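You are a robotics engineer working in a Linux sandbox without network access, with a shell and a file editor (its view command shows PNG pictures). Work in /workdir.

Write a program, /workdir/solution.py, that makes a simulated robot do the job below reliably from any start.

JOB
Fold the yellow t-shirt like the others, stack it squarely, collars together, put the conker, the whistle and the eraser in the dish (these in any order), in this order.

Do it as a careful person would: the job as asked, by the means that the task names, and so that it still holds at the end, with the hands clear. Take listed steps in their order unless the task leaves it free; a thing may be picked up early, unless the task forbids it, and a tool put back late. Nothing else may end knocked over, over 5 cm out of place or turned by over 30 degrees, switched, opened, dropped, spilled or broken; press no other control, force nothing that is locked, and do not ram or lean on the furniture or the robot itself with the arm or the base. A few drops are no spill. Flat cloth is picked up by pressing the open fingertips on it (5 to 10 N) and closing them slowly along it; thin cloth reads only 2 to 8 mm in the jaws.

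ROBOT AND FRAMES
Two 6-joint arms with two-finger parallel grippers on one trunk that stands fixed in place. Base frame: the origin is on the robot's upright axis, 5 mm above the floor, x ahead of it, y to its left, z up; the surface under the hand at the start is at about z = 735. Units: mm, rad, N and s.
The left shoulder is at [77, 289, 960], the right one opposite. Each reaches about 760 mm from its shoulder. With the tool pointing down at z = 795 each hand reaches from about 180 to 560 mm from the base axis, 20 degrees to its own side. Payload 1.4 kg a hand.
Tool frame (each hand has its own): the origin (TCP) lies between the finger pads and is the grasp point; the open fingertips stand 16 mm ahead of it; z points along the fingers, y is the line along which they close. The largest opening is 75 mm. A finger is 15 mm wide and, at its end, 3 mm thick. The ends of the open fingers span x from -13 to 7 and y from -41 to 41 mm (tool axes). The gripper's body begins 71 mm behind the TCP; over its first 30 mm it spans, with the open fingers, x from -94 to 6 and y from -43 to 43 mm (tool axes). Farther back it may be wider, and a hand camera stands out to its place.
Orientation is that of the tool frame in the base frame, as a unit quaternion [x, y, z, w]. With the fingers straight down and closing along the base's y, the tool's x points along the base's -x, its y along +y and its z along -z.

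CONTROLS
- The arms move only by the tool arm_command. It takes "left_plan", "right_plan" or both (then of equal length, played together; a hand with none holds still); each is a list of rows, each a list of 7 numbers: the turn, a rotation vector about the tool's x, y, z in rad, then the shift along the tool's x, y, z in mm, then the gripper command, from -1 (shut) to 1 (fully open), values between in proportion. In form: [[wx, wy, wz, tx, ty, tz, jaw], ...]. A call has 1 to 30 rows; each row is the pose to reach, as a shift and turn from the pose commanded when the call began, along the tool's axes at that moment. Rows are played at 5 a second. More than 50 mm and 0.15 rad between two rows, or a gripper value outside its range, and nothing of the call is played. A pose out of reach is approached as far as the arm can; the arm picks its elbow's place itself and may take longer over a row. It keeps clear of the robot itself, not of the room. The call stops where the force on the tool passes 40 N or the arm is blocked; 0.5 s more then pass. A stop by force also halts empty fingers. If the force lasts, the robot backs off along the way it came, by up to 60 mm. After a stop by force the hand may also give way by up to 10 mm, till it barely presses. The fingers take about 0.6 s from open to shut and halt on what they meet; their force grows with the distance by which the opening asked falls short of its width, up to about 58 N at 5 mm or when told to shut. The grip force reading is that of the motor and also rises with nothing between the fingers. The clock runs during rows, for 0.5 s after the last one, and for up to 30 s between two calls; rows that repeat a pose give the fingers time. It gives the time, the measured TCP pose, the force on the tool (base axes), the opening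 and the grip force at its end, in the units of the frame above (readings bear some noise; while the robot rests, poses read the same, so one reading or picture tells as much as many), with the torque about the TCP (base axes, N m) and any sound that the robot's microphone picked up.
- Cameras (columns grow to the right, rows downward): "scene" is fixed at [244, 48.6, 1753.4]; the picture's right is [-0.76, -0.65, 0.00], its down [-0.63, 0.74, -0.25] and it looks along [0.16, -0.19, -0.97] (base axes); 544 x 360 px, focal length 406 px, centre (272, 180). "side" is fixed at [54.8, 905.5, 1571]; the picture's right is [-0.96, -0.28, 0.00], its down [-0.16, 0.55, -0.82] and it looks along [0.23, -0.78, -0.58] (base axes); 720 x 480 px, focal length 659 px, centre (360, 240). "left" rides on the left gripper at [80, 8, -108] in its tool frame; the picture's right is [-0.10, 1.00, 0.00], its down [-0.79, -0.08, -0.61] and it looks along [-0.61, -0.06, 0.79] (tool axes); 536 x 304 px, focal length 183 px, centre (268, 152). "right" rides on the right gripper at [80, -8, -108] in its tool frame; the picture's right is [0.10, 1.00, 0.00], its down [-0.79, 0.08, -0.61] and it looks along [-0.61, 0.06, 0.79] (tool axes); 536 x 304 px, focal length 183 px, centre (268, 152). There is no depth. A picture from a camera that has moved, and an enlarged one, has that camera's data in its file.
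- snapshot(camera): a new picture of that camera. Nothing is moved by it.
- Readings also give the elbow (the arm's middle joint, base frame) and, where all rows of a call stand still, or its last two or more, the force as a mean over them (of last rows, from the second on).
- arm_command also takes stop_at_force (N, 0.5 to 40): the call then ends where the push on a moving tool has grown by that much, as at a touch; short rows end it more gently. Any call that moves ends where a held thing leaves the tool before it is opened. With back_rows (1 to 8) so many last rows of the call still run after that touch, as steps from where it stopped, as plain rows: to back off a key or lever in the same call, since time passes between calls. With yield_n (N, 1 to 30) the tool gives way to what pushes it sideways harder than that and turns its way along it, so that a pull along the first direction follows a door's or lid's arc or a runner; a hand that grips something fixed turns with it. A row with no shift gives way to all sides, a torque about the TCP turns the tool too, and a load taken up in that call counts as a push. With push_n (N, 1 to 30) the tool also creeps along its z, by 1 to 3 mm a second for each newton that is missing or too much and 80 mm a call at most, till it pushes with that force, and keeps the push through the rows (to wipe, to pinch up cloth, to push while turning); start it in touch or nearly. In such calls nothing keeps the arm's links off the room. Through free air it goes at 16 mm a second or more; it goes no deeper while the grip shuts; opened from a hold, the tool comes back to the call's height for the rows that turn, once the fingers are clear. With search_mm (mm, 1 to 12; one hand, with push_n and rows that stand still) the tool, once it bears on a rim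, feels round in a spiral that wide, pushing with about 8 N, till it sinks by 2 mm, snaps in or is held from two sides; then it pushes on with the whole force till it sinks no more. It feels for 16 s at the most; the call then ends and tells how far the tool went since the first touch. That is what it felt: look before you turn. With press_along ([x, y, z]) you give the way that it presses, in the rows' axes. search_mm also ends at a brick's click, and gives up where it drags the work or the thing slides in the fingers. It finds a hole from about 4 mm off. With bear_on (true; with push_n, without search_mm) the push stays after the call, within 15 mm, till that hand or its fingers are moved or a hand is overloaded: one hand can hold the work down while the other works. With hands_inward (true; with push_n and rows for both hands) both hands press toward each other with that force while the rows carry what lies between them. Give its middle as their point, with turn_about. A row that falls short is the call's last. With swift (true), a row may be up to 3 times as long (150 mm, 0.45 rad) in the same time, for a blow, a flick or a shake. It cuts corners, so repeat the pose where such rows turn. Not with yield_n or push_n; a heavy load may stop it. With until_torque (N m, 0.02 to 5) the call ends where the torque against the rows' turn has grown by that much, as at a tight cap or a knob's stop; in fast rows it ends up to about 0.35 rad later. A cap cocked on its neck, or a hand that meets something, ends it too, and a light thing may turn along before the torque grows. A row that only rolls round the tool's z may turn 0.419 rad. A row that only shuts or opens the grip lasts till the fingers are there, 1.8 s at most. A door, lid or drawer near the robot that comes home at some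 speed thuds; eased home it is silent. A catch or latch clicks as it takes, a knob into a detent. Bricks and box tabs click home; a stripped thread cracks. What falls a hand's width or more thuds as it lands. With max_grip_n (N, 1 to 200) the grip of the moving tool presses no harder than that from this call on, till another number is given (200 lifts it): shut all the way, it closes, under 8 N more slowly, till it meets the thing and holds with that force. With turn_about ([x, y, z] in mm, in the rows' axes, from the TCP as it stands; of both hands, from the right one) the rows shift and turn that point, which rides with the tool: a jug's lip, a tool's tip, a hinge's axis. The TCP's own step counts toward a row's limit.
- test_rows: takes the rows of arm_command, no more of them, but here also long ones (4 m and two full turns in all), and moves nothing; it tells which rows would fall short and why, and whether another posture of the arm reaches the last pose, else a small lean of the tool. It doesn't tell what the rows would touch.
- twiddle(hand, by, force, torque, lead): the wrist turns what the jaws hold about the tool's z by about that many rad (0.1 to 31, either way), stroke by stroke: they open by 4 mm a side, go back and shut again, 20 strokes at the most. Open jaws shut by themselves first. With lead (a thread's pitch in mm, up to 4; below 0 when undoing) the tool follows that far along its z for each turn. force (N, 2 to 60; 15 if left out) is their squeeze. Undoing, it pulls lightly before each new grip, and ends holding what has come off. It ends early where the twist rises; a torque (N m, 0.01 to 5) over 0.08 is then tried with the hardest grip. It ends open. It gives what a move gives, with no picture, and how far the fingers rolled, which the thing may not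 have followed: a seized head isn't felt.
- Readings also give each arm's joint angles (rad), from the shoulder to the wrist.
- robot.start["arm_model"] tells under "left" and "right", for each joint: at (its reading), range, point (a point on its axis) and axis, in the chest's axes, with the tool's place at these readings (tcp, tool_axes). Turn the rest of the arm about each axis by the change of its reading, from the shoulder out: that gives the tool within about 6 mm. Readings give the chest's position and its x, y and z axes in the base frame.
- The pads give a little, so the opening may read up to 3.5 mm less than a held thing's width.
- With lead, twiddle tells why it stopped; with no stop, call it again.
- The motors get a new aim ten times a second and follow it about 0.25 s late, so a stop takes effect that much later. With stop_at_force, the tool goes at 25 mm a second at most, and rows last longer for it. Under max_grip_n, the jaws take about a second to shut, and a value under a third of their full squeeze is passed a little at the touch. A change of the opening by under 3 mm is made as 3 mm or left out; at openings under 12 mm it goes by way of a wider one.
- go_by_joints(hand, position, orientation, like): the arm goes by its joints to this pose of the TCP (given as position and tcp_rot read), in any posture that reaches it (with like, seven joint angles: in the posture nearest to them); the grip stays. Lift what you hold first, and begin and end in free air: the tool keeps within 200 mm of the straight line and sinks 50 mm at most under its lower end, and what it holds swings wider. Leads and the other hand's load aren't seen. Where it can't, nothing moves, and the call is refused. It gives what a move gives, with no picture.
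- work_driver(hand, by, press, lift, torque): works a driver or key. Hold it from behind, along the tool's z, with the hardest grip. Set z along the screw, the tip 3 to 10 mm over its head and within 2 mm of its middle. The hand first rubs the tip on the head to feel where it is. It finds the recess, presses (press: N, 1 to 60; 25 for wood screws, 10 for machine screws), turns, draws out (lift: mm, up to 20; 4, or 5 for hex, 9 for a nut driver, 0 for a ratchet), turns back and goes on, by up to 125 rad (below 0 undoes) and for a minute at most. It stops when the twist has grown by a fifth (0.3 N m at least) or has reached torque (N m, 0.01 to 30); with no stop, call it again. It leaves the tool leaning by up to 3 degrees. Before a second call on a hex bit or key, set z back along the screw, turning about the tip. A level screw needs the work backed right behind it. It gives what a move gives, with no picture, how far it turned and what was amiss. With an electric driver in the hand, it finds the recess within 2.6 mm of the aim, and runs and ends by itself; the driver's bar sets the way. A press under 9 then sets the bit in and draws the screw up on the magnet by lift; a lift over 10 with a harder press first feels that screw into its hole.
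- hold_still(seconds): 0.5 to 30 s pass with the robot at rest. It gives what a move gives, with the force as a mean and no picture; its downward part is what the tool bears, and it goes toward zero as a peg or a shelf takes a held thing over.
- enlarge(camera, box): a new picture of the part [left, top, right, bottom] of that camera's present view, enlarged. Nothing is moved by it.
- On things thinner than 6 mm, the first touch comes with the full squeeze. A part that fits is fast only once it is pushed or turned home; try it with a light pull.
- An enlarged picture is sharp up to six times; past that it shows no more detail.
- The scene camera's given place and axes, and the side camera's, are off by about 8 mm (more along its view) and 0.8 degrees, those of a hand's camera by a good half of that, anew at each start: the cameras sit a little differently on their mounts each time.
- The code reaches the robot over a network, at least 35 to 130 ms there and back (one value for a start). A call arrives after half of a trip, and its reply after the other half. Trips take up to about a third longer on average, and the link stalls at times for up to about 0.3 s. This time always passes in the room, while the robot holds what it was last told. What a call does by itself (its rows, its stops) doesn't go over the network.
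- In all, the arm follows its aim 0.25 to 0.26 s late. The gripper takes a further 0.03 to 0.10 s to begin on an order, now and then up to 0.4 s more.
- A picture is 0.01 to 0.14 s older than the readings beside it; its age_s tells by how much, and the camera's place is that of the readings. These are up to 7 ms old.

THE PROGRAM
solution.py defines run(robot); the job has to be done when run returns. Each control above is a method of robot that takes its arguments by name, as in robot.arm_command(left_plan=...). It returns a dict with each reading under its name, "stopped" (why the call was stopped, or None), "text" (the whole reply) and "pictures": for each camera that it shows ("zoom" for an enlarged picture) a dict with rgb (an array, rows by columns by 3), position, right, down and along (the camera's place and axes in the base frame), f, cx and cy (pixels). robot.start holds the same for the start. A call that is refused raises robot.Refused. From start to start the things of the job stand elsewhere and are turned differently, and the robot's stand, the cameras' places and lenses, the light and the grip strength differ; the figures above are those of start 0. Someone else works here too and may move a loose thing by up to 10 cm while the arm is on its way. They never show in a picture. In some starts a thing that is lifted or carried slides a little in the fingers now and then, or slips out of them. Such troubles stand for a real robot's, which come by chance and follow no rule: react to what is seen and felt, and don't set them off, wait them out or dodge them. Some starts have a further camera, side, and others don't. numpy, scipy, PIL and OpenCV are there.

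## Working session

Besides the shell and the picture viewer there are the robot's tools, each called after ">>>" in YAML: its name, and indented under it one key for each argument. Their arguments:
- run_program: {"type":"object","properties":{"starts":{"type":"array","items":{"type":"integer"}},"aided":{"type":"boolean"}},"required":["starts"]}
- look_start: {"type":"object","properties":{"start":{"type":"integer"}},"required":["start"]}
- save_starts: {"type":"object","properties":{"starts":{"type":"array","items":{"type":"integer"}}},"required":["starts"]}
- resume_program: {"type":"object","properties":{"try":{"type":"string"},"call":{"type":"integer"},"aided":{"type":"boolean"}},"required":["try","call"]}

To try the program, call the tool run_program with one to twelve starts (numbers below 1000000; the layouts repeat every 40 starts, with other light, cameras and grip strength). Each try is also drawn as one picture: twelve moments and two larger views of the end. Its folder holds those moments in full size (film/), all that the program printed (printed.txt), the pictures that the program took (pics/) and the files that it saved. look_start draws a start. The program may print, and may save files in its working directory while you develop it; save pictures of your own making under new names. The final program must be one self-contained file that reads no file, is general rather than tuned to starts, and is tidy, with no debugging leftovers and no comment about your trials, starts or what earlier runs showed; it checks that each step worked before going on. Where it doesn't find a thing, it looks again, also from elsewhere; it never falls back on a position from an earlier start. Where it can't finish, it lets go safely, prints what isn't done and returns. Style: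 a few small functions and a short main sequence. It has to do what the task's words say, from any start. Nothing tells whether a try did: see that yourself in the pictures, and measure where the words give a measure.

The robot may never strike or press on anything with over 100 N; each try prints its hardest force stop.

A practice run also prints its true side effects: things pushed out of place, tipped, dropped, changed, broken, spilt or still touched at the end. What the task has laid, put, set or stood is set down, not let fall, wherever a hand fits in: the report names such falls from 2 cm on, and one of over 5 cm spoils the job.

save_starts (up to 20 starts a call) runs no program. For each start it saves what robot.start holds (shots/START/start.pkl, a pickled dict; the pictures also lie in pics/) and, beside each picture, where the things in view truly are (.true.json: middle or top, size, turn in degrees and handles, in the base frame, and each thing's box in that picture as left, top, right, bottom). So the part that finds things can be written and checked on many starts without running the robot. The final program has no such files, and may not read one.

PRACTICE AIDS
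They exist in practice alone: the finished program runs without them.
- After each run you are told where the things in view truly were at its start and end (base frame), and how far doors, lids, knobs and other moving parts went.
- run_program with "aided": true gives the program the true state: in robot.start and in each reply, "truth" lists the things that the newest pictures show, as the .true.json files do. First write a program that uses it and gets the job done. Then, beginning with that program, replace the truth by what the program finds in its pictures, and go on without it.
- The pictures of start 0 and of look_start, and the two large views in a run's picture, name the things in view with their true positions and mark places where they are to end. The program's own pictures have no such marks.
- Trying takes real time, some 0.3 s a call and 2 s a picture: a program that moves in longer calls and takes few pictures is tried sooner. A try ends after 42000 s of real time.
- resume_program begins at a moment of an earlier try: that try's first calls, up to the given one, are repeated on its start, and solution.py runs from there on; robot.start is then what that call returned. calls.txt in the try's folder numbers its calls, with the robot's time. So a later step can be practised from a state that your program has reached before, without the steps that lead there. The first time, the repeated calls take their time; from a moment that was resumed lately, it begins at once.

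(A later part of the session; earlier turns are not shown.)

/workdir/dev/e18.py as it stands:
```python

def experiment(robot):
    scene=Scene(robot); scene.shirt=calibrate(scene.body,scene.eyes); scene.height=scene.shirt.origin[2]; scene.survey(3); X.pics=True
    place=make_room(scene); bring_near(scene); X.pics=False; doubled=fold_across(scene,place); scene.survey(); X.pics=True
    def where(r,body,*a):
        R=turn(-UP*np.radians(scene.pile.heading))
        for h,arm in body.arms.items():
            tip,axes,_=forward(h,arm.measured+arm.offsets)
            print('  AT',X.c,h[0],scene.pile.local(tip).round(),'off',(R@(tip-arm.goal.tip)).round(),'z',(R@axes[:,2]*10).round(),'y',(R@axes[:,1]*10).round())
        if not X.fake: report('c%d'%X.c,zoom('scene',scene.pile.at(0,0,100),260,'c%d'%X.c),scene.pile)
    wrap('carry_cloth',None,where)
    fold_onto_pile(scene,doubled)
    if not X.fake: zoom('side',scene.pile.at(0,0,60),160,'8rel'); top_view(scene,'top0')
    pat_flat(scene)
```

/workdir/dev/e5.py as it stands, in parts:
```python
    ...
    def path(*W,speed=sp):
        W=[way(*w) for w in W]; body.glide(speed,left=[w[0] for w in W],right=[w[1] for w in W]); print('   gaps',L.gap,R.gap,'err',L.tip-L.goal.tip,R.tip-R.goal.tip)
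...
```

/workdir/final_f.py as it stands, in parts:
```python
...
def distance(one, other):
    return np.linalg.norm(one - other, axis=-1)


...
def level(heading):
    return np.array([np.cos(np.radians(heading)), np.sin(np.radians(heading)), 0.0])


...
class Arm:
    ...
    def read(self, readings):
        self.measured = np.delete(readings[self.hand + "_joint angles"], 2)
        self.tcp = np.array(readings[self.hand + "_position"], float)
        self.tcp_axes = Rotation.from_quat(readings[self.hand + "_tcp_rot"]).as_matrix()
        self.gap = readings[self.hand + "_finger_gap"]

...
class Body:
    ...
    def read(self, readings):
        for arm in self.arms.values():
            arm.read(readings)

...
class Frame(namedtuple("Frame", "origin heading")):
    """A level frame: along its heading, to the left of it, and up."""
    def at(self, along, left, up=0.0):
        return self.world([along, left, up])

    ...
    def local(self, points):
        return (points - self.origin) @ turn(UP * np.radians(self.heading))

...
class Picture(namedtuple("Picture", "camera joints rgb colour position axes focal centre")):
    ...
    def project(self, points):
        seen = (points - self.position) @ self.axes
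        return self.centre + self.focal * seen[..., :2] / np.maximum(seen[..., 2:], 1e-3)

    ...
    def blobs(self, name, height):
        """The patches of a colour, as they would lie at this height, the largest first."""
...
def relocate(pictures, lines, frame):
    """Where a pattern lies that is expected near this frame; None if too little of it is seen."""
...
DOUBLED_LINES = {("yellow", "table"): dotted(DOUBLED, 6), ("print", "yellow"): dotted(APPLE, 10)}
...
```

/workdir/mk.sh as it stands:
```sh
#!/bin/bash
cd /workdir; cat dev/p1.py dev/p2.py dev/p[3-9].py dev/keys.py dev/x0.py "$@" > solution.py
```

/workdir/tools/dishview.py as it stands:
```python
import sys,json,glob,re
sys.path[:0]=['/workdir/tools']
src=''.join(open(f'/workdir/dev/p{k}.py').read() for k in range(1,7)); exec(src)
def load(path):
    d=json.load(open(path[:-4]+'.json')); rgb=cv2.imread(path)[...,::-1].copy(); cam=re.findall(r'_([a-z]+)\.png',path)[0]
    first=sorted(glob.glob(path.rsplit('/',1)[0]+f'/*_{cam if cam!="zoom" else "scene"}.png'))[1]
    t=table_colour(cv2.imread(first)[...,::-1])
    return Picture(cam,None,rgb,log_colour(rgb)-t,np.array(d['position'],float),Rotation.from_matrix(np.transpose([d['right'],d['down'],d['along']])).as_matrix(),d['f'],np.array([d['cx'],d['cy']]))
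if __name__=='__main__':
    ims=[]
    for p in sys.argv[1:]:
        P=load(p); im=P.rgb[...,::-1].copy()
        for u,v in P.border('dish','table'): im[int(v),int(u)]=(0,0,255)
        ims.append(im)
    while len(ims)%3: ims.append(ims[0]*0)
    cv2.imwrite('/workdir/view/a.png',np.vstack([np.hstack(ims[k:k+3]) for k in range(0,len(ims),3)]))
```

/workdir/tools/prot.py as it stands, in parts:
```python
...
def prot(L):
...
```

View /workdir/runs/074_start812/film.png

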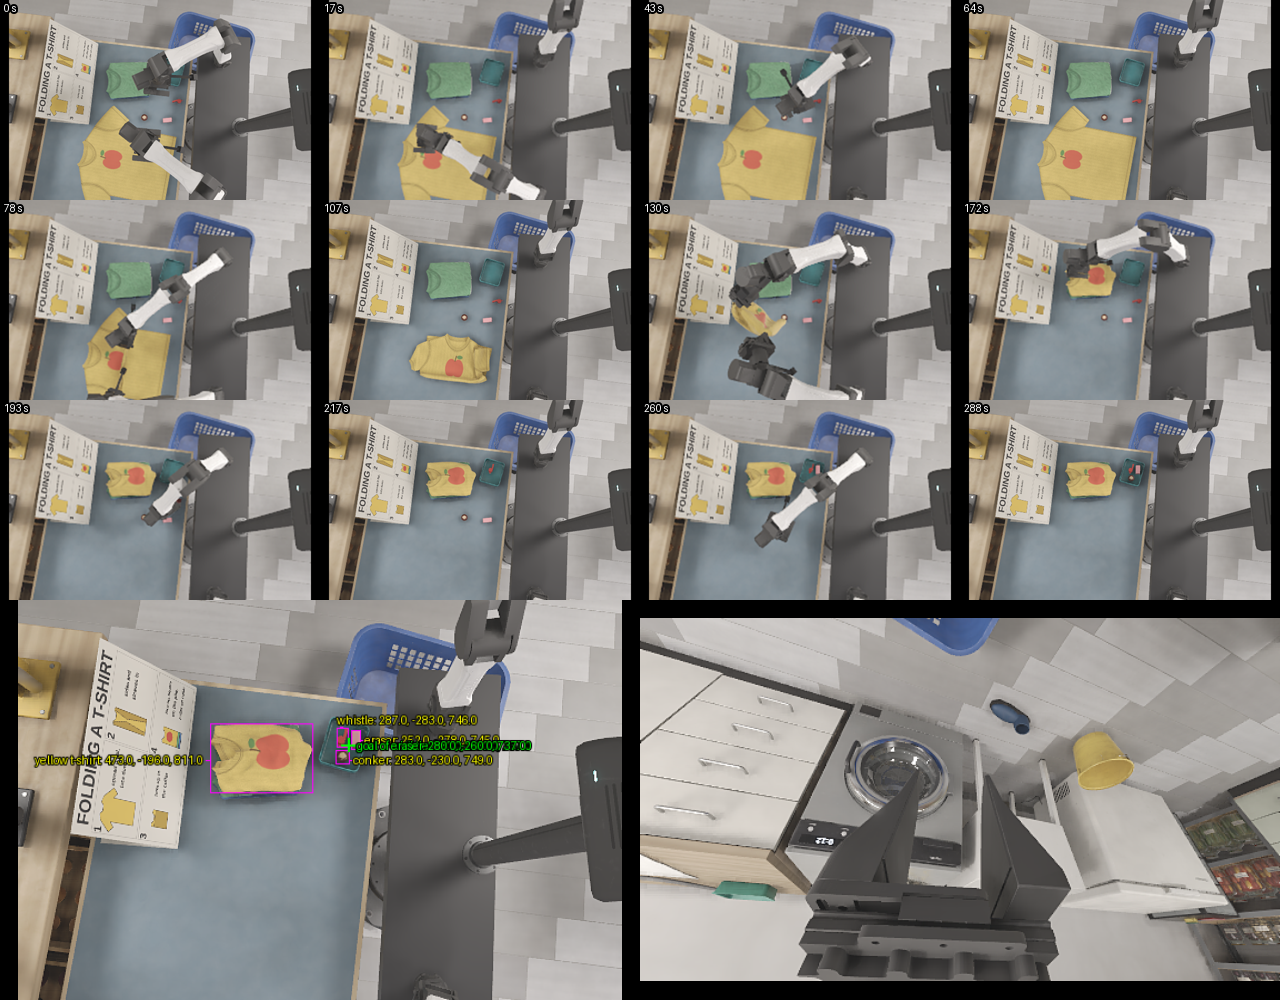

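```bash
cd /workdir && md5sum solution.py && cat tools/half.py; cat tools/fin2.py; cat tools/prot.py; ls runs | cut -d_ -f1 | sort | uniq -c | tail -20
```

```text
79fa10af561f43dce7e00897a2767302  solution.py
"""rectified views of the doubled shirt (collar up), from the program's own close-ups"""
import sys,glob; DIRS=sys.argv[1:]; sys.argv=['x']; sys.path.insert(0,'/workdir/tools')
from dishview import *
tiles=[]
for r in DIRS:
    h=741; fs=sorted(glob.glob(r+'/pics/*_zoom.png')); n=[int(f[-12:-9]) for f in fs]
    P=load(next(f for f,a,b in zip(fs,n,n[1:]) if b-a<=3))
    X3=cv2.imread(r+'/x_3half_scene.png') if glob.glob(r+'/x_3half*') else None
    if X3 is not None: P=load(next(f for f in fs if np.array_equal(cv2.imread(f),X3)))
    c=next(P.blobs('print',h)).core+45*level(-85)
    F=Frame(Frame(c,-85).at(-335,0),-85); F=relocate([P],DOUBLED_LINES,F) or F; F=relocate([P],DOUBLED_LINES,F) or F
    ch=Chart(Frame(F.at(340,0,6),F.heading),160,290,1.3)
    im=np.uint8(P.sample(P.rgb,ch.points)).astype(float); im=np.uint8(np.clip((im-np.median(im[150:300,80:160],axis=(0,1)).mean())*1.8+140,0,255))[...,::-1].copy()
    for c,rw in ch.cells(F.world(DOUBLED_LINES['yellow','table'][::6])): im[rw,c]=(255,0,255)
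    im=im.transpose(1,0,2)[::-1,::-1].copy(); cv2.putText(im,r.split('start')[1],(3,20),0,.7,(255,255,255),2); tiles.append(im)
    print(r[5:],F.at(422,77)[:2].round(),round(F.heading),end='; ')
while len(tiles)%4: tiles.append(tiles[0]*0)
cv2.imwrite('view/a.png',np.vstack([np.hstack(tiles[k:k+4]) for k in range(0,len(tiles),4)]))
"""larger, contrast-raised top views of unaided runs"""
import sys,glob; DIRS=sys.argv[1:]; sys.argv=['x']; sys.path.insert(0,'/workdir/tools')
from dishview import *
tiles=[]
for r in DIRS:
    Z=[load(f) for f in sorted(glob.glob(r+'/pics/*_zoom.png'))]; h=741
    b=next(Z[0].blobs('green',h+58)); F=Frame(b.frame.at(0,0,-58),b.frame.heading)
    P=min(Z,key=lambda P:distance(P.project(F.at(0,0,100))/P.rgb.shape[1::-1],0.5)-P.focal/1e4)
    im=P.sample(P.rgb,Chart(Frame(F.at(0,0,84),F.heading),150,130,0.5).points).transpose(1,0,2)[::-1,::-1,::-1]
    im=np.uint8(np.clip((im-np.median(im[200:400,120:200],axis=(0,1)).mean())*1.8+140,0,255)).copy()
    cv2.putText(im,r.split('start')[1],(3,20),0,.7,(255,255,255),2); tiles.append(im)
while len(tiles)%3: tiles.append(tiles[0]*0)
cv2.imwrite('view/a.png',np.vstack([np.hstack(tiles[k:k+3]) for k in range(0,len(tiles),3)]))
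"""per side: how far the outline sticks out beyond its median line (hem end, collar end, left, right)"""
import sys,glob; PATS=sys.argv[1:]; sys.argv=['x']; sys.path.insert(0,'/workdir/tools')
from dishview import *
def prot(L):
    (c,(a,b),ang)=cv2.minAreaRect(np.float32(L)); best=None
    for ang in np.arange(-10,10.1,1):
        R=turn(UP*np.radians(ang))[:2,:2]; Q=L@R; out=[]; med=[]
        for ax,s in ((0,-1),(0,1),(1,1),(1,-1)):
            o=Q[:,1-ax]; bins=np.int32((o-o.min())/4); pr=np.array([(s*Q[bins==k,ax]).max() for k in range(2,bins.max()-2)])
            out.append(pr.max()-np.median(pr)); med.append(np.median(pr))
        inside=np.mean((Q[:,0]>-med[0])&(Q[:,0]<med[1])&(Q[:,1]<med[2])&(Q[:,1]>-med[3]))
        if best is None or inside>best[0]: best=(inside,ang,np.round(out).astype(int))
    return best[1:]
rows=[];greens=[]
for r in [d for p in PATS for d in sorted(glob.glob(f'runs/{p}_start*'))]:
    try:
        Z=[load(f) for f in sorted(glob.glob(r+'/pics/*_zoom.png'))]; h=741
        Z=[z for z in Z if np.allclose(z.position,Z[0].position)]
        b=next(Z[0].blobs('green',h+58)); F=Frame(b.frame.at(0,0,-58),b.frame.heading); G=F.local(b.points)[:,:2]
        C=[P for P in Z if distance(P.project(F.at(0,0,85))/P.rgb.shape[1::-1],0.5)<0.12] or [min(Z,key=lambda P:distance(P.project(F.at(0,0,100))/P.rgb.shape[1::-1],0.5)-P.focal/1e4)]
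        Y=F.local(next(C[-1].blobs('yellow',h+80)).points)[:,:2]
        if np.ptp(Y,axis=0).max()>270: continue
        a,p=prot(Y); rows.append(p); greens.append(prot(G)[1])
        if (p>[11,22,13,13]).any(): print(r[5:],a,p)
    except Exception as e: pass
print(len(rows),'yellow pct 10/50/90',np.percentile(rows,[10,50,90],axis=0).round().tolist(),'green',np.median(greens,axis=0))
      1 054
      1 055
      1 056
      1 057
      4 059
      1 060
      1 061
      1 062
      1 063
      1 064
      1 065
      3 066
      3 067
      4 068
      4 069
      4 070
      4 071
      8 072
     12 073
     12 074
```

```bash
cd /workdir && python3 tools/prot.py 073 074; python3 tools/prot.py 04? 05? 06? ; python3 tools/half.py runs/074_start{801,802,803,804,806,808,809,810,812,814,815} runs/073_start{760,827,829,794,781}
```

```text
074_start812 -2.0 [14  9  1  1]
23 yellow pct 10/50/90 [[1.0, 4.0, 1.0, 1.0], [2.0, 9.0, 2.0, 2.0], [8.0, 13.0, 7.0, 6.0]] green [2. 7. 2. 3.]
049_start29 -3.0 [ 3  3 19  0]
050_start712 2.0 [ 2  6  1 14]
050_start714 8.0 [12 10  0  6]
061_start787 -4.0 [ 1  9 16  2]
068_start787 0.0 [13  9  0 10]
069_start787 4.0 [13  6  2  3]
103 yellow pct 10/50/90 [[1.0, 4.0, 1.0, 1.0], [2.0, 8.0, 2.0, 3.0], [6.0, 12.0, 8.0, 7.0]] green [2. 8. 2. 2.]
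074_start801 [523.  57.] -89; 074_start802 [527.  59.] -90; 074_start803 [514.  75.] -89; 074_start804 [503.  91.] -93; 074_start806 [492. 133.] -91; 074_start808 [502. 134.] -89; 074_start809 [518.  91.] -88; 074_start810 [545.  34.] -83; 074_start812 [510. 102.] -92; 074_start814 [488.  79.] -93; 074_start815 [499. 121.] -92; 073_start760 [496.  88.] -90; 073_start827 [518.  74.] -90; 073_start829 [578.  15.] -81; 073_start794 [492. 111.] -93; 073_start781 [504.  86.] -89; 
```

View /workdir/view/a.png

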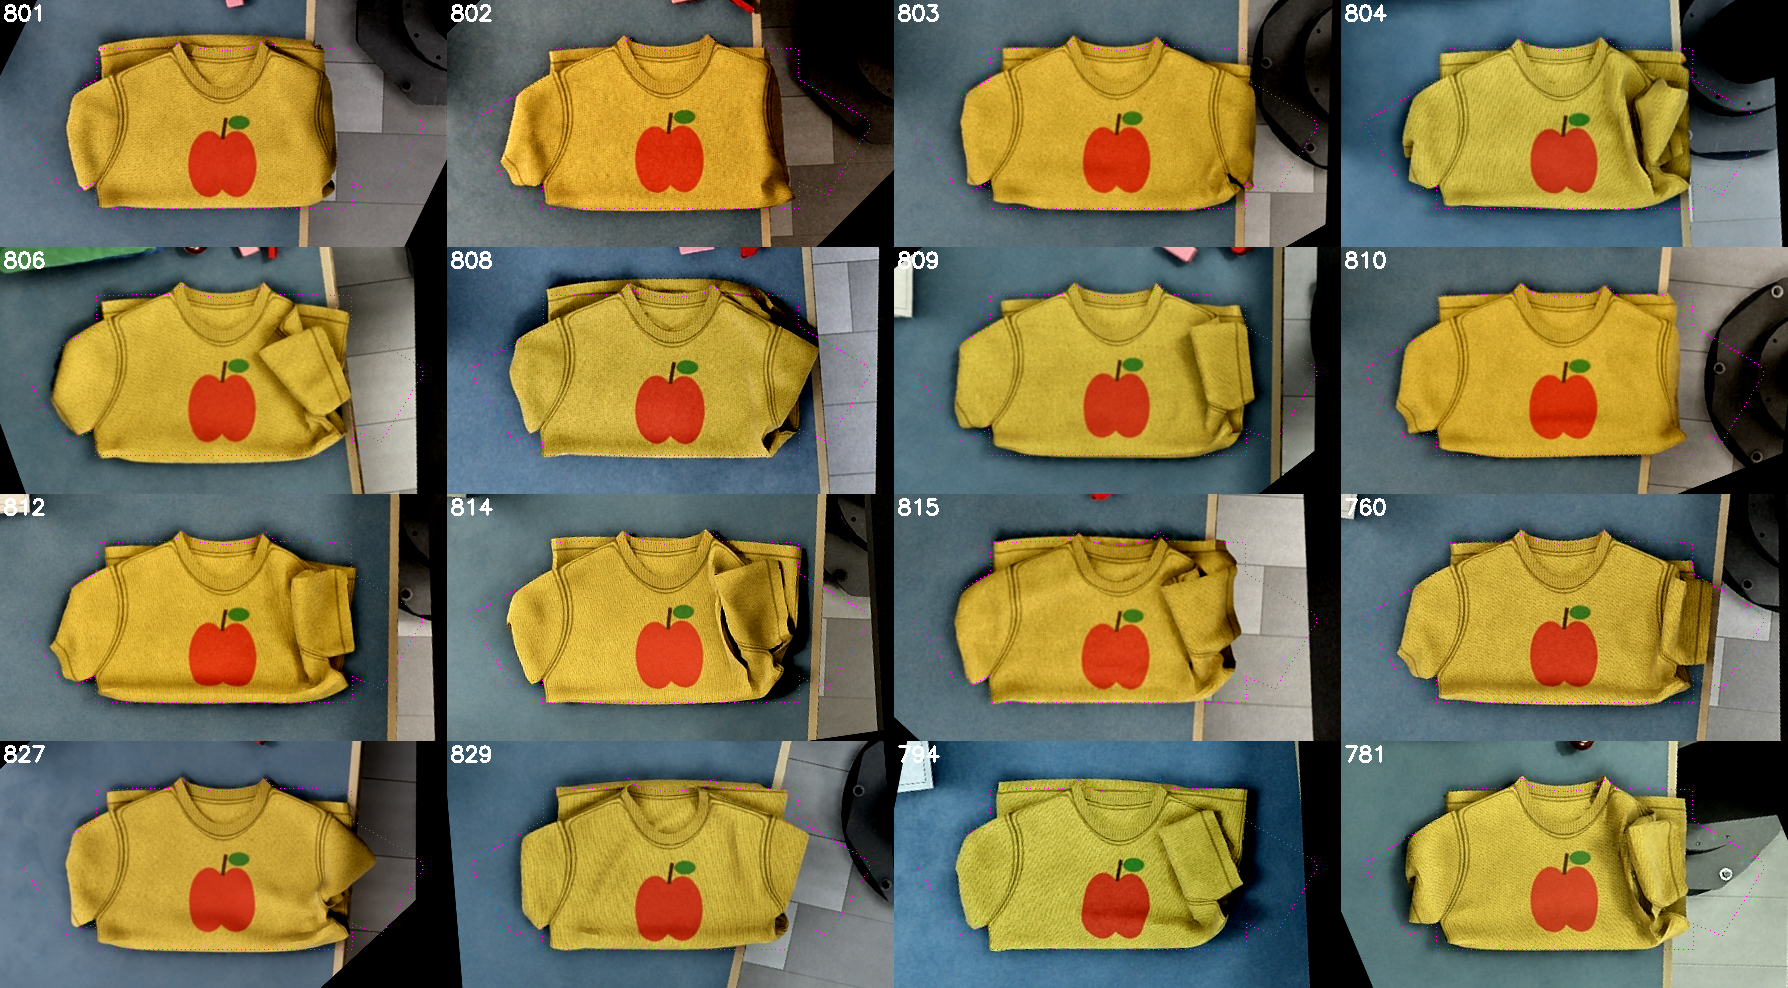

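```bash
cd /workdir && cat tools/hem.py; echo ------; cat tools/skew.py; for r in 046 047 048 049 050 051 052 053 073; do echo $r $(ls -d runs/${r}_* | wc -l) $(md5sum runs/${r}_*/solution.py | head -1 | cut -c1-8); done; md5sum final_*.py | cut -c1-8,33-
```

```text
import glob,re,sys,numpy as np
rows=[]
for d in sorted(glob.glob('runs/0[2-9]*_start*/out.txt')):
    s=open(d).read()
    try:
        half=re.search(r'SHIRT half corners (\[\[.*?\]\]) neck \[(.*?)\]',s); end=re.search(r'SHIRT end corners (\[\[.*?\]\]) neck \[(.*?)\]',s)
        H,E=eval(half[1]),eval(end[1]); hn,en=(np.array(x[2].split(),float) for x in (half,end))
        P=re.findall(r'PINCH (\w+) ([\d.]+)',s); g={h:float(v) for h,v in P}; hold=re.findall(r'HOLD ([\d.]+) ([\d.]+)',s)[-1]
        F=re.findall(r'FINAL \[(.*?)\] \[(.*?)\] \[(.*?)\]',s)[-1]
        rows.append(((E[1][0]-en[0])-(H[1][0]-hn[0]),d[5:-8].replace('_start','/'),'half',int(H[0][0]-hn[0]),int(H[1][0]-hn[0]),'end',int(E[0][0]-en[0]),E[0][1],'|',int(E[1][0]-en[0]),E[1][1],'gap',g['left'],g['right'],hold[1],'len',F[2].split()[0]))
    except Exception as e: pass
for r in sorted(rows): print(*r)
------
import glob,re,sys,pickle,numpy as np,collections
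L=collections.defaultdict(list)
for d in sorted(sum((glob.glob(f'/workdir/runs/{r}_start*') for r in sys.argv[1:]),[])):
    try: t=open(d+'/out.txt').read(); T={x['name']:x for x in pickle.load(open(d+'/first.pkl','rb'))}['yellow t-shirt']
    except Exception: continue
    S={m[0]:(np.array(eval(m[1])),np.array([float(x) for x in m[2].split()]),int(m[3])) for m in re.findall(r'SHIRT (\w+) corners (\[\[.*?\]\]) neck \[(.*?)\] top (\d+)',t)}
    if 'half' not in S: continue
    c,n,top=S['half']; p=re.findall(r'PINCH right (\S+) (\S+) (\S+)',t)[0]; hd=re.findall(r'PLAN \[.*\] (\S+)',t)[0]
    o=np.array(T['own_corners']); v=np.array(T['neck'])-(o[0]+o[1])/2
    L[int(d.split('start')[1])%40].append([np.degrees(np.arctan2(v[1],v[0])),int(hd),int(p[1]),int(p[2]),c[0,0]-n[0],c[1,0]-n[0],c[0,1]-n[1],top,S['end'][1][1] if 'end' in S else np.nan])
print('lay n | head dbl askew tilt | hemL hemR cornerY top endneck')
for k,v in sorted(L.items(),key=lambda kv:np.mean(kv[1],axis=0)[5]): print(k,len(v),*np.nanmean(v,axis=0).round().astype(int),'sd',*np.nanstd(v,axis=0)[[5,8]].round().astype(int))
046 12 7538328b
047 12 93ff6f30
048 3 3a43d94c
049 6 7811ff32
050 12 773975c7
051 12 8dc67395
052 12 8dc67395
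053 12 8dc67395
073 12 79fa10af
65de94d8  final_a.py
5a084e94  final_b.py
93ff6f30  final_c.py
773975c7  final_d.py
8dc67395  final_e.py
79fa10af  final_f.py
```

```bash
cd /workdir && cat > tools/hem2.py <<'EOF'
"""hem offsets of the doubled shirt against the packet's bottom bump, from the program's own close-ups"""
import sys,glob; PATS=sys.argv[1:]; sys.argv=['x']; sys.path.insert(0,'/workdir/tools')
from dishview import *
exec(open('/workdir/tools/prot.py').read().split('from dishview import *')[1].split('rows=[]')[0])
rows=[]
for r in [d for p in PATS for d in sorted(glob.glob(f'runs/{p}_start*'))]:
    try:
        h=741; fs=sorted(glob.glob(r+'/pics/*_zoom.png')); n=[int(f[-12:-9]) for f in fs]
        P=load(next(f for f,a,b in zip(fs,n,n[1:]) if b-a<=3))
        c=next(P.blobs('print',h)).core+45*level(-85)
        F=Frame(Frame(c,-85).at(-335,0),-85); F=relocate([P],DOUBLED_LINES,F) or F; F=relocate([P],DOUBLED_LINES,F) or F
        L=F.local(next(P.blobs('yellow',h+6)).points)
        top=lambda y:L[abs(L[:,1]-y)<6,0].max()-438; bot=lambda y:L[abs(L[:,1]-y)<6,0].min()-230
        D=[top(135),top(-125),bot(135),bot(0),bot(-100)]
        Z=[load(f) for f in fs]
        b=next(Z[0].blobs('green',h+58)); G0=Frame(b.frame.at(0,0,-58),b.frame.heading); G=G0.local(b.points)[:,:2]
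        C=[P for P in Z if distance(P.project(G0.at(0,0,85))/P.rgb.shape[1::-1],0.5)<0.12]
        Y=G0.local(next(C[-1].blobs('yellow',h+82)).points)[:,:2]
        if np.ptp(Y,axis=0).max()>270: continue
        a,p=prot(Y)
        rows.append([int(r[5:8]),int(r.split('start')[1]),*D,F.heading,p[0],*(Y.min(0)-G.min(0)),*(Y.max(0)-G.max(0)),*G0.origin[:2],G0.heading])
    except Exception as e: pass
R=np.array(rows); np.save('/tmp/hem2.npy',R)
print('run start | hemL hemR foldL foldM foldR head | bump bottom right top left | pile')
for x in R[np.argsort(R[:,3])]: print(*(f'{v:4.0f}' for v in x))
for name,sel in (('old',R[:,0]<70),('new',R[:,0]>70)):
    if sel.any(): print(name,sel.sum(),R[sel,2:].mean(0).round(1),R[sel,2:].std(0).round(1))
print('corr with bump',np.corrcoef(R[:,2:].T)[6].round(2))
EOF
python3 tools/hem2.py 047 050 051 052 053 073 074
```

```text
run start | hemL hemR foldL foldM foldR head | bump bottom right top left | pile
  74  812   -3  -25    3   -1    1  -92   14  -23    7   -1   -1  501 -189    8
  47  701   -3  -24    7    1    0  -90    5    2   -5    3    0  563  -89   -5
  47  705   -4  -24    4   -2   -1  -90    4    3   -3   11    6  527 -161    8
  53  750   -2  -24    3   -2    1  -91    6   -3   -2   11    1  551 -190   -6
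  47  709   -3  -22   -1   15   21  -82    1    7  -24   -1   13  659 -186    4
  51  734   -1  -21    6   -4   -2  -92    2    4    1   10   13  473 -281    1
  51  732   -4  -19    3    0    4  -93    0   -7   -7   -4    4  471 -193    8
  73  760   -0  -18    3   -3   -3  -90    5   -5   -5    1    2  467 -236  -10
  52  736   -5  -18    3   -2    1  -92    1    2   -8    3   -2  546 -173  -16
  52  747   -2  -17    1   35   93  -88    5   -1  -16    2   19  554 -229   15
  74  803    1  -16    5   -3   -1  -89    9  -11    0   -3    8  588 -161    5
  73  827   -1  -14    4   -3   -1  -90    8  -10    3    1   -0  540 -224   14
  47  707   -3  -12    3   -8   -9  -87    5   -1   -7    5   15  528 -221   16
  74  806   -3  -12   -6  -10   -5  -91    1    3  -11    2    9  592  -14    6
  74  809   -4  -11    5   -3   -2  -88    3    3   -5    9    4  513 -172    1
  52  738   -8  -11    4   -1   -2  -90    1   -2   -4    1    5  563 -189    7
  50  718   -1  -10    3   -3   -1  -92    0   12   -5   12    2  542 -182   -2
  53  754    6   -9   -1   -3    7  -92    2    2   -6    1   15  504 -159   -1
  73  797    1   -9    2   -2    2  -91    4   -0   -7    1    9  585  -15   12
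  50  714   -0   -9    2   -3    5  -92   12   -4    4    6   20  512 -182   -1
  53  755    9   -8   -0   -2   -1  -91    2    2   -4    1    3  678 -120   13
  51  735   -4   -8   -1   -3   -1  -91    2    1   -3    9    6  575 -105   -4
  73  781    0   -7    3   -1   -0  -89    1    5   -5    8    5  586 -105   -4
  50  721    1   -7    0   -1    3  -92    1    3    1    9   13  635 -183   -1
  50  715    1   -6   -4   -7   -6  -92    1   -5    7    4   -1  692 -133   10
  50  717    4   -6   -1   -3   -1  -91    0    3   -3    2    4  597  -25   12
  51  733   -0   -6    2   -5   -3  -89    3    6  -17    7    9  566 -212   -1
  47  700    2   -5    1   -2    4  -92    1    8    3    2    6  600 -126   16
  73  786    4   -5    0    1    3  -92    1    2   -3    9    3  601  -91  -12
  52  740    0   -5   -2   -1   -1  -89    0    3    1    3   11  614 -144   14
  50  716    0   -4    2   -0    0  -82    2    1   -7    1    7  652 -173    1
  50  712   -2   -4    4   -4    2  -93    2   -1  -19   -4    7  577  -75    1
  51  729    1   -4    3   -1    6  -94    5    9   -5   10   10  510 -187   -0
  50  719   -5   -3    1   -2   -3  -88    4    8   -4    4   12  590 -147    5
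  73  771    2   -2    0    0    3  -93    1   -5   -7   -3   -1  530 -117    8
  47  702    4   -2    0   -4   -0  -90    2    4    0    0    6  563 -155    6
  51  731    2   -2    1   -2    1  -94    1    3   -6    0    9  552 -156    8
  74  804   -4   -2    3   -1    1  -93    1    2   -7    4    6  577  -89   -2
  47  710    3   -2   -0   -2    2  -95    3   -2  -10   -4    2  548 -188   -7
  50  723   -0   -1    5   -2    3  -90    2    6   -4    6    9  580 -153    6
  52  741   -3   -1    5   -2    1  -92    1    6  -17    3   -4  582 -118   -5
  51  725   -2   -1   -0   -0    1  -91    1    4   -8   -2   -3  630 -216    4
  53  757    0   -1    2   -0    4  -91    1    2   -5   -2    8  589   -3   12
  52  745    1   -0    5    0    7  -93    6    5   -6    6    5  521 -164    8
  74  802   -1   -0    1   -4   -1  -90    1    8   -9    6    4  634 -217   -1
  74  814    7    1   -1   -3    3  -93    2    3  -12    4   -1  467 -285    0
  47  711    0    1   -2   -5    3  -92    2   -1    8   -2   15  621  -82   15
  50  720   -5    1    1   42   72  -94    7   -1  -24   10    5  491 -216   -9
  53  753    2    1   11   62  100  -94    2   -1   -7   -5    3  561 -183   10
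  52  737    5    2   -1   -2    0  -91    2    2   -8    0    5  565 -209    0
  73  765    2    2   -3   -6   -4  -91    1    8  -14   10    5  608 -200    3
  73  794   10    2   -1    0    3  -93    2    6  -12    5   11  499 -164   -1
  51  730    5    3   -4   -5   -6  -81    3    4   -4    6   -0  623 -201    8
  73  773    0    3    2   -4    1  -92    1    2   -7    3    1  562 -203   -2
  74  810    1    3    4   -2   -1  -83    1    1    1    1    3  639 -207    8
  52  744    1    3   -1   -4   -2  -92    0    5   -6   14    1  604   18    9
  52  739    0    3    1   -3    5  -94    1    1   -6    5    4  595    6   11
  73  778    1    3    5   -3   49  -91    1    9  -10    8    1  573 -171    8
  52  742    8    3    1   -0    1  -91    0    3   -3   -1    9  569 -183    5
  50  713    0    3    3   -4   -0  -91    1   -1   -5   -2    5  554 -198    8
  74  808   14    4   -2   -2   -2  -89    3    2   -3   -4   -1  579  -95   12
  74  815    3    4   -1   -0    2  -92    5   -1   -5   -2    8  589 -102   -4
  53  752   -1    4    1   -4    1  -94    1    3   -1   -4    9  584  -75   -0
  53  751   -2    4    2   -3    3  -90    1    2    0   -2   13  604  -71   15
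  51  724   -0    4    4   -4   -3  -89    5   -4  -16   -2    2  554 -106    0
  50  722    8    4   -3   -1    1  -94    5    0   -4   -4    6  662 -204   -3
  51  727    9    4    1   -2    2  -83    1    0   -9    1    3  569 -231   -1
  53  758    1    5    0   -0    2  -92    4    7   -6    4    1  569 -179   -2
  73  829    2    5   -1   -0    5  -81    5   -5   -3   -2    1  656 -205    4
  74  801    9    5    1    1    1  -89    2   -3  -17   -4    5  629 -179    0
  51  726    7    5   -0   -1    3  -93    2    1   -5    1    5  608  -18    6
  53  756    9    6   -2   -2    0  -81    1    5   -3    6    6  660 -135    2
  52  743    7    7   -1   -1    2  -92    1   -0    4    2    9  559 -129    0
  73  792    1    8    1   -2    1  -91    0   -0   -4   -1    1  579  -75    0
  52  746   -1    9    2   -2    0  -92    1    0   -6    3    2  592 -107  -14
  53  748    0   12    1   -1    0  -90    1    9   -5   12    1  573 -162    0
  51  728    6   14    1   -0    1  -93    2    2  -11    3   -1  562  -92   11
  47  708    6   16    0   -2    2  -91    5    6   -5    5    4  589 -171    0
  47  703   10   16   -1   -0    5  -93    0    4   -2    6    2  582 -137    1
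old 56 [   1.    -2.9    1.4    0.7    5.9  -90.6    2.4    2.2   -5.6    3.
    6.   576.6 -148.     3.5] [ 4.2  9.7  2.7 11.5 20.2  3.3  2.2  3.6  6.4  4.7  5.2 47.4 62.9  7.3]
new 23 [ 1.800e+00 -3.500e+00  1.100e+00 -2.200e+00  2.400e+00 -9.020e+01
  3.100e+00 -4.000e-01 -5.700e+00  2.200e+00  3.600e+00  5.693e+02
 -1.530e+02  2.200e+00] [ 4.3  8.6  2.6  2.2 10.2  2.9  3.3  7.1  5.4  4.3  3.6 51.4 68.7  6.5]
corr with bump [-0.16 -0.35  0.22  0.11  0.1   0.01  1.   -0.57  0.14 -0.03  0.12 -0.32
 -0.26 -0.03]
```

```bash
cd /workdir && cat dev/x0.py && sed -i 's/tip,axes,_=forward(h,arm.measured+arm.offsets)/tip,axes=arm.placed(arm.measured)/' dev/e18.py && ./mk.sh dev/e18.py && cat tools/dry.sh && python3 -c "import ast;ast.parse(open('solution.py').read())"
```

```text
import sys,pickle,traceback
np.set_printoptions(precision=1,suppress=True,linewidth=200)
class X: pass
def tilt_of(axes): return np.degrees(np.arccos(-axes[2, 2]))
def truth_all(robot):
    T={}
    for c in('scene','side'):
        if c in X.cams:
            for t in robot.snapshot(camera=c).get('truth',[]): T[t['name']]=t
    return T
def true_shirt(T):
    t=T['yellow t-shirt']; c=np.array(t['own_corners']); o=(c[0]+c[1])/2; o[2]=T['conker']['foot_top_z'][0]
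    return Frame(o,heading_of(np.array(t['neck'])-o))
def zoom(cam,P,rad,tag=None):
    if cam not in X.cams: return
    c=X.cams[cam]; d=np.asarray(P)-c['position']; z=d@c['along']; u,v=c['cx']+c['f']*(d@c['right'])/z,c['cy']+c['f']*(d@c['down'])/z
    r=rad*c['f']/z; H,W=c['rgb'].shape[:2]; r=min(r,H/2-1,W/3-1); u=np.clip(u,1.5*r,W-1.5*r); v=np.clip(v,r,H-r)
    try: rep=X.robot.enlarge(camera=cam,box=[int(u-1.5*r),int(v-r),int(u+1.5*r),int(v+r)])
    except X.robot.Refused as e: print('zoom refused',e); return
    if tag: cv2.imwrite(f'x_{tag}_{cam}.png',rep['pictures']['zoom']['rgb'][...,::-1])
    return rep
def snap(cam,tag):
    if cam=='side' and cam not in X.cams: return
    rep=X.robot.snapshot(camera=cam); cv2.imwrite(f'x_{tag}_{cam}.png',rep['pictures'][cam]['rgb'][...,::-1]); return rep
def report(tag,rep,F):
    for t in (rep or {}).get('truth',[]):
        if t['name']=='yellow t-shirt':
            print('SHIRT',tag,'corners',F.local(np.array(t['own_corners'])).round().astype(int).tolist(),'neck',F.local(np.array(t['neck'])).round(),'top',round(t['top_z']-F.origin[2]),'open',t.get('lies_open'),'size',t.get('size')); pickle.dump(rep['truth'],open(tag+'.pkl','wb')); return t
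def wrap(name,before=None,after=None):
    f=globals()[name]
    def g(*a,**k):
        if before: before(*a,**k)
        r=f(*a,**k)
        if after: after(r,*a,**k)
        return r
    globals()[name]=g
def top_view(scene,tag='top'):
    pic=X.eyes.close_up(scene.pile.at(0,0,70),230); ch=Chart(Frame(scene.pile.at(0,0,78),scene.pile.heading),160,150,1.0)
    im=np.uint8(pic.sample(pic.rgb,ch.points)).transpose(1,0,2)[::-1,::-1,::-1].copy()
    cv2.rectangle(im,(150-95,160-115),(150+95,160+115),(255,0,255),1); cv2.imwrite(f'x_{tag}.png',im)
    L=scene.pile.local(next(pic.blobs('yellow',scene.height+81)).points); print('FINAL',L.min(0)[:2].round(),L.max(0)[:2].round(),np.ptp(L,axis=0)[:2].round())
def instrument():
    global spot_shirt,register,adjust,relocate,lies_square
    X.n=X.c=0
    def cal0(body,eyes): X.body,X.eyes=body,eyes
    def cal(shirt,body,eyes):
        if X.fake: return
        X.T=truth_all(X.robot); pickle.dump(list(X.T.values()),open('first.pkl','wb'))
        try: X.true=true_shirt(X.T)
        except KeyError: X.true=shirt
        print('CAL',shirt.origin-X.true.origin,round(shirt.heading-X.true.heading,1),np.degrees(body.left.offsets),np.degrees(body.right.offsets))
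    wrap('calibrate',cal0,cal)
    wrap('plan_doubled',None,lambda h,scene,fl,pl:print('PLAN',h.at(425,77)[:2].round(),h.heading,'rS',round(X.body.right.stretch(h.at(425,77))),'block',sum(covered(h,t.core) for t in scene.things),'places',np.sum(~covered(h,pl+[0,15,0]))))
    wrap('way_over',None,lambda w,*a:(w[:2,1]!=WAY[:2,1]).any() and print('WAY',w[:2,1]))
    if X.fake:
        X.T=truth_all(X.robot); spot_shirt=lambda p:true_shirt(X.T); register=lambda *a:(); adjust=lambda e,s,v:s; lies_square=lambda s:True
        real=relocate; relocate=lambda p,l,f:real(p,l,f) if l is DISH_LINES else f
        return
    fits=[]; wrap('fit_outline',None,lambda r,*a:fits.append(r[0]))
    def rel(r,p,l,f):
        name,at=('dish',(0,0)) if l is DISH_LINES else ('shirt',(230,0)) if l is SHIRT_LINES else ('half',(335,85))
        print('SEEN',name,p[0].camera[0],round(max(fits)*12/sum(map(len,l.values())),1),r and f.local(r.at(*at))[:2].round(),r and round(r.heading-f.heading)); fits.clear()
    wrap('relocate',None,rel)
    def closed(r,body,cloth,grips,poses,force):
        for h,p in poses.items(): print('PINCH',h,body.arms[h].gap,round(heading_of(-p.axes[:,0])-cloth.heading),round(tilt_of(p.axes))); X.n+=1; X.pics and snap(h,'p%d'%X.n)
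    wrap('close_on',None,closed)
    def carried(r,body,*a):
        X.c+=1; tag=['2hang',None,'6hang','6b','7over',None][X.c-1]
        if not tag: print('HOLD',body.left.gap,body.right.gap)
        elif X.pics: zoom('side' if 'side' in X.cams else 'scene',(body.left.tip+body.right.tip)/2*[1,1,0]+[0,0,900],260,tag)
    wrap('carry_cloth',None,carried)
    wrap('fold_across',None,lambda h,*a:report('half',zoom('scene',h.at(335,0),290,'3half'),h))
    def stacked(r,scene): zoom('side',scene.pile.at(0,0,60),160,'9end'); report('end',zoom('scene',scene.pile.at(0,0,60),170,'9end'),scene.pile); top_view(scene)
    wrap('pat_flat',None,stacked)
    def appr(r,scene,thing,hands): X.grasp=r; print('THING',r[1].hand[0],thing.core[:2].round(),round(thing.length),round(thing.width),(r[0].core-thing.core)[:2].round(),'h',round(heading_of(-r[2].axes[:,0])),r[3])
    wrap('approach',None,appr)
    real_take=take
    def logged_take(*a):
        X.grasp=None
        try: return real_take(*a)
        finally:
            if X.grasp: _,arm,pose,_=X.grasp; print('GOT',arm.gap,((arm.tip-pose.tip)@pose.axes).round()); X.n+=1; (X.pics or arm.gap<THIN) and snap(arm.hand,'g%d'%X.n)
    globals()['take']=logged_take
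    wrap('fill_dish',None,lambda r,scene,**k:zoom('scene',scene.dish.origin,90,'dish'))
main=run
def run(robot):
    X.fake=type(robot).__name__=='Fake'
    if not X.fake: sys.stdout=open('out.txt','w',buffering=1)
    X.robot=robot; X.cams=robot.start['pictures']; X.id=start_id(robot); X.pics=True; keep=dict(globals())
    try: instrument(); experiment(robot)
    except Exception: traceback.print_exc(file=sys.stdout)
    sys.stdout=sys.__stdout__; globals().update(keep)
#!/bin/bash
cd /workdir; (python3 tools/fake.py 0 1 2 3 4 5 6 7 8 9 > /tmp/f1.txt 2>&1 & python3 tools/fake.py 10 11 12 13 14 15 16 17 18 19 > /tmp/f2.txt 2>&1; wait); cat /tmp/f1.txt /tmp/f2.txt | python3 -c "
import sys,re,collections
R=collections.defaultdict(dict)
for l in sys.stdin:
    l=l.strip()
    if l.startswith('START'): s=int(l.split()[1]); continue
    m=re.match(r'!!(ARMS|BEAM|TABLE) ([a-z_ <>]*) (-?\d+) ([a-zA-Z12]+(?: [a-zA-Z][a-zA-Z12]*)?)',l)
    if m: k=m[1]+' '+m[2]+': '+m[4]; R[k][s]=min(R[k].get(s,99),int(m[3]))
    elif re.search(r'!!|Trouble:|Error|Trying|${1:-XXX}',l): R[l[:90]][s]=R[l[:90]].get(s,0)+1
for k,v in R.items(): print(k,v)
"
```

>>> run_program:
  starts: [812,803,827,802]
  aided: true

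```text
start 812: the program ran to its end; ended at 175 s after 103 calls; force stops 0; side effects: none; picture: runs/075_start812/film.png
truly, at the start (base frame, mm): yellow t-shirt middle [483.0, 201.0, 736.0], its own corners (two of the hem, then the upper outer ends) [[271.0, 393.0, 735.0], [234.0, 62.0, 736.0], [569.0, -62.0, 736.0], [625.0, 440.0, 736.0]], the middle of its top edge [684.0, 179.0, 735.0], 100% lying open; conker middle [401.0, -21.0, 745.0], turned 75.0 degrees; finds dish top [280.0, -260.0, 737.0], turned -102.0 degrees; whistle middle [245.0, -112.0, 742.0], turned -158.0 degrees; eraser middle [286.0, -17.0, 741.0], turned 10.0 degrees; dish middle [280.0, -260.0, 747.0], turned -102.0 degrees; folded green t-shirt middle [493.0, -196.0, 785.0], turned -83.0 degrees; folded white t-shirt middle [500.0, -197.0, 764.0], turned -82.0 degrees; folded blue t-shirt middle [505.0, -190.0, 743.0], turned -85.0 degrees
truly, at the end (base frame, mm): yellow t-shirt middle [483.0, -201.0, 809.0], its own corners (two of the hem, then the upper outer ends) [[590.0, -149.0, 797.0], [598.0, -217.0, 797.0], [512.0, -140.0, 797.0], [515.0, -236.0, 808.0]], the middle of its top edge [582.0, -203.0, 807.0], 25% lying open; conker middle [401.0, -21.0, 745.0], turned 75.0 degrees; finds dish top [280.0, -260.0, 737.0], turned -102.0 degrees; whistle middle [245.0, -112.0, 742.0], turned -158.0 degrees; eraser middle [286.0, -17.0, 741.0], turned 10.0 degrees

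start 803: the program ran to its end; ended at 180 s after 103 calls; force stops 0; side effects: none; picture: runs/075_start803/film.png
truly, at the start (base frame, mm): yellow t-shirt middle [546.0, 248.0, 736.0], its own corners (two of the hem, then the upper outer ends) [[324.0, 427.0, 735.0], [305.0, 95.0, 736.0], [647.0, -10.0, 737.0], [675.0, 494.0, 737.0]], the middle of its top edge [749.0, 237.0, 735.0], 100% lying open; conker middle [379.0, -108.0, 746.0], turned 124.0 degrees; finds dish top [390.0, -218.0, 738.0], turned -94.0 degrees; whistle middle [331.0, -36.0, 743.0], turned -136.0 degrees; eraser middle [412.0, -39.0, 742.0], turned 18.0 degrees; dish middle [390.0, -218.0, 748.0], turned -94.0 degrees; folded green t-shirt middle [595.0, -153.0, 786.0], turned -86.0 degrees; folded white t-shirt middle [601.0, -156.0, 764.0], turned -85.0 degrees; folded blue t-shirt middle [606.0, -152.0, 744.0], turned -87.0 degrees
truly, at the end (base frame, mm): yellow t-shirt middle [592.0, -154.0, 809.0], its own corners (two of the hem, then the upper outer ends) [[686.0, -70.0, 797.0], [688.0, -154.0, 797.0], [614.0, -93.0, 797.0], [621.0, -183.0, 805.0]], the middle of its top edge [697.0, -154.0, 804.0], 25% lying open; conker middle [379.0, -108.0, 746.0], turned 124.0 degrees; finds dish top [390.0, -218.0, 738.0], turned -94.0 degrees; whistle middle [331.0, -36.0, 743.0], turned -136.0 degrees; eraser middle [412.0, -39.0, 742.0], turned 18.0 degrees

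start 827: the program ran to its end; ended at 187 s after 104 calls; force stops 0; side effects: none; picture: runs/075_start827/film.png
truly, at the start (base frame, mm): yellow t-shirt middle [547.0, 187.0, 733.0], its own corners (two of the hem, then the upper outer ends) [[343.0, 387.0, 733.0], [293.0, 57.0, 733.0], [623.0, -79.0, 734.0], [698.0, 420.0, 734.0]], the middle of its top edge [748.0, 157.0, 733.0], 100% lying open; conker middle [326.0, -188.0, 743.0], turned -96.0 degrees; finds dish top [306.0, -293.0, 735.0], turned -94.0 degrees; whistle middle [393.0, -11.0, 740.0], turned -30.0 degrees; eraser middle [320.0, -40.0, 739.0], turned -31.0 degrees; dish middle [306.0, -293.0, 745.0], turned -94.0 degrees; folded green t-shirt middle [537.0, -216.0, 783.0], turned -75.0 degrees; folded white t-shirt middle [543.0, -223.0, 762.0], turned -74.0 degrees; folded blue t-shirt middle [547.0, -214.0, 741.0], turned -77.0 degrees
truly, at the end (base frame, mm): yellow t-shirt middle [532.0, -217.0, 806.0], its own corners (two of the hem, then the upper outer ends) [[610.0, -146.0, 795.0], [636.0, -208.0, 795.0], [572.0, -153.0, 794.0], [563.0, -253.0, 803.0]], the middle of its top edge [630.0, -184.0, 799.0], 26% lying open; conker middle [326.0, -188.0, 743.0], turned -96.0 degrees; finds dish top [306.0, -293.0, 735.0], turned -94.0 degrees; whistle middle [393.0, -11.0, 740.0], turned -30.0 degrees; eraser middle [320.0, -40.0, 739.0], turned -31.0 degrees

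start 802: the program ran to its end; ended at 203 s after 109 calls; force stops 0; side effects: none; picture: runs/075_start802/film.png
truly, at the start (base frame, mm): yellow t-shirt middle [587.0, 276.0, 746.0], its own corners (two of the hem, then the upper outer ends) [[360.0, 449.0, 746.0], [350.0, 116.0, 746.0], [693.0, 21.0, 746.0], [709.0, 524.0, 747.0]], the middle of its top edge [790.0, 270.0, 746.0], 100% lying open; conker middle [434.0, -116.0, 756.0], turned -83.0 degrees; finds dish top [423.0, -271.0, 748.0], turned -88.0 degrees; whistle middle [368.0, -9.0, 753.0], turned -33.0 degrees; eraser middle [437.0, -16.0, 752.0], turned 12.0 degrees; dish middle [423.0, -271.0, 758.0], turned -88.0 degrees; folded green t-shirt middle [645.0, -207.0, 796.0], turned -92.0 degrees; folded white t-shirt middle [648.0, -217.0, 775.0], turned -91.0 degrees; folded blue t-shirt middle [653.0, -213.0, 754.0], turned -94.0 degrees
truly, at the end (base frame, mm): yellow t-shirt middle [638.0, -208.0, 818.0], its own corners (two of the hem, then the upper outer ends) [[744.0, -161.0, 808.0], [741.0, -219.0, 808.0], [661.0, -145.0, 807.0], [668.0, -248.0, 816.0]], the middle of its top edge [744.0, -217.0, 818.0], 25% lying open; conker middle [434.0, -116.0, 756.0], turned -83.0 degrees; finds dish top [423.0, -271.0, 748.0], turned -88.0 degrees; whistle middle [368.0, -9.0, 753.0], turned -33.0 degrees; eraser middle [437.0, -16.0, 752.0], turned 12.0 degrees
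```

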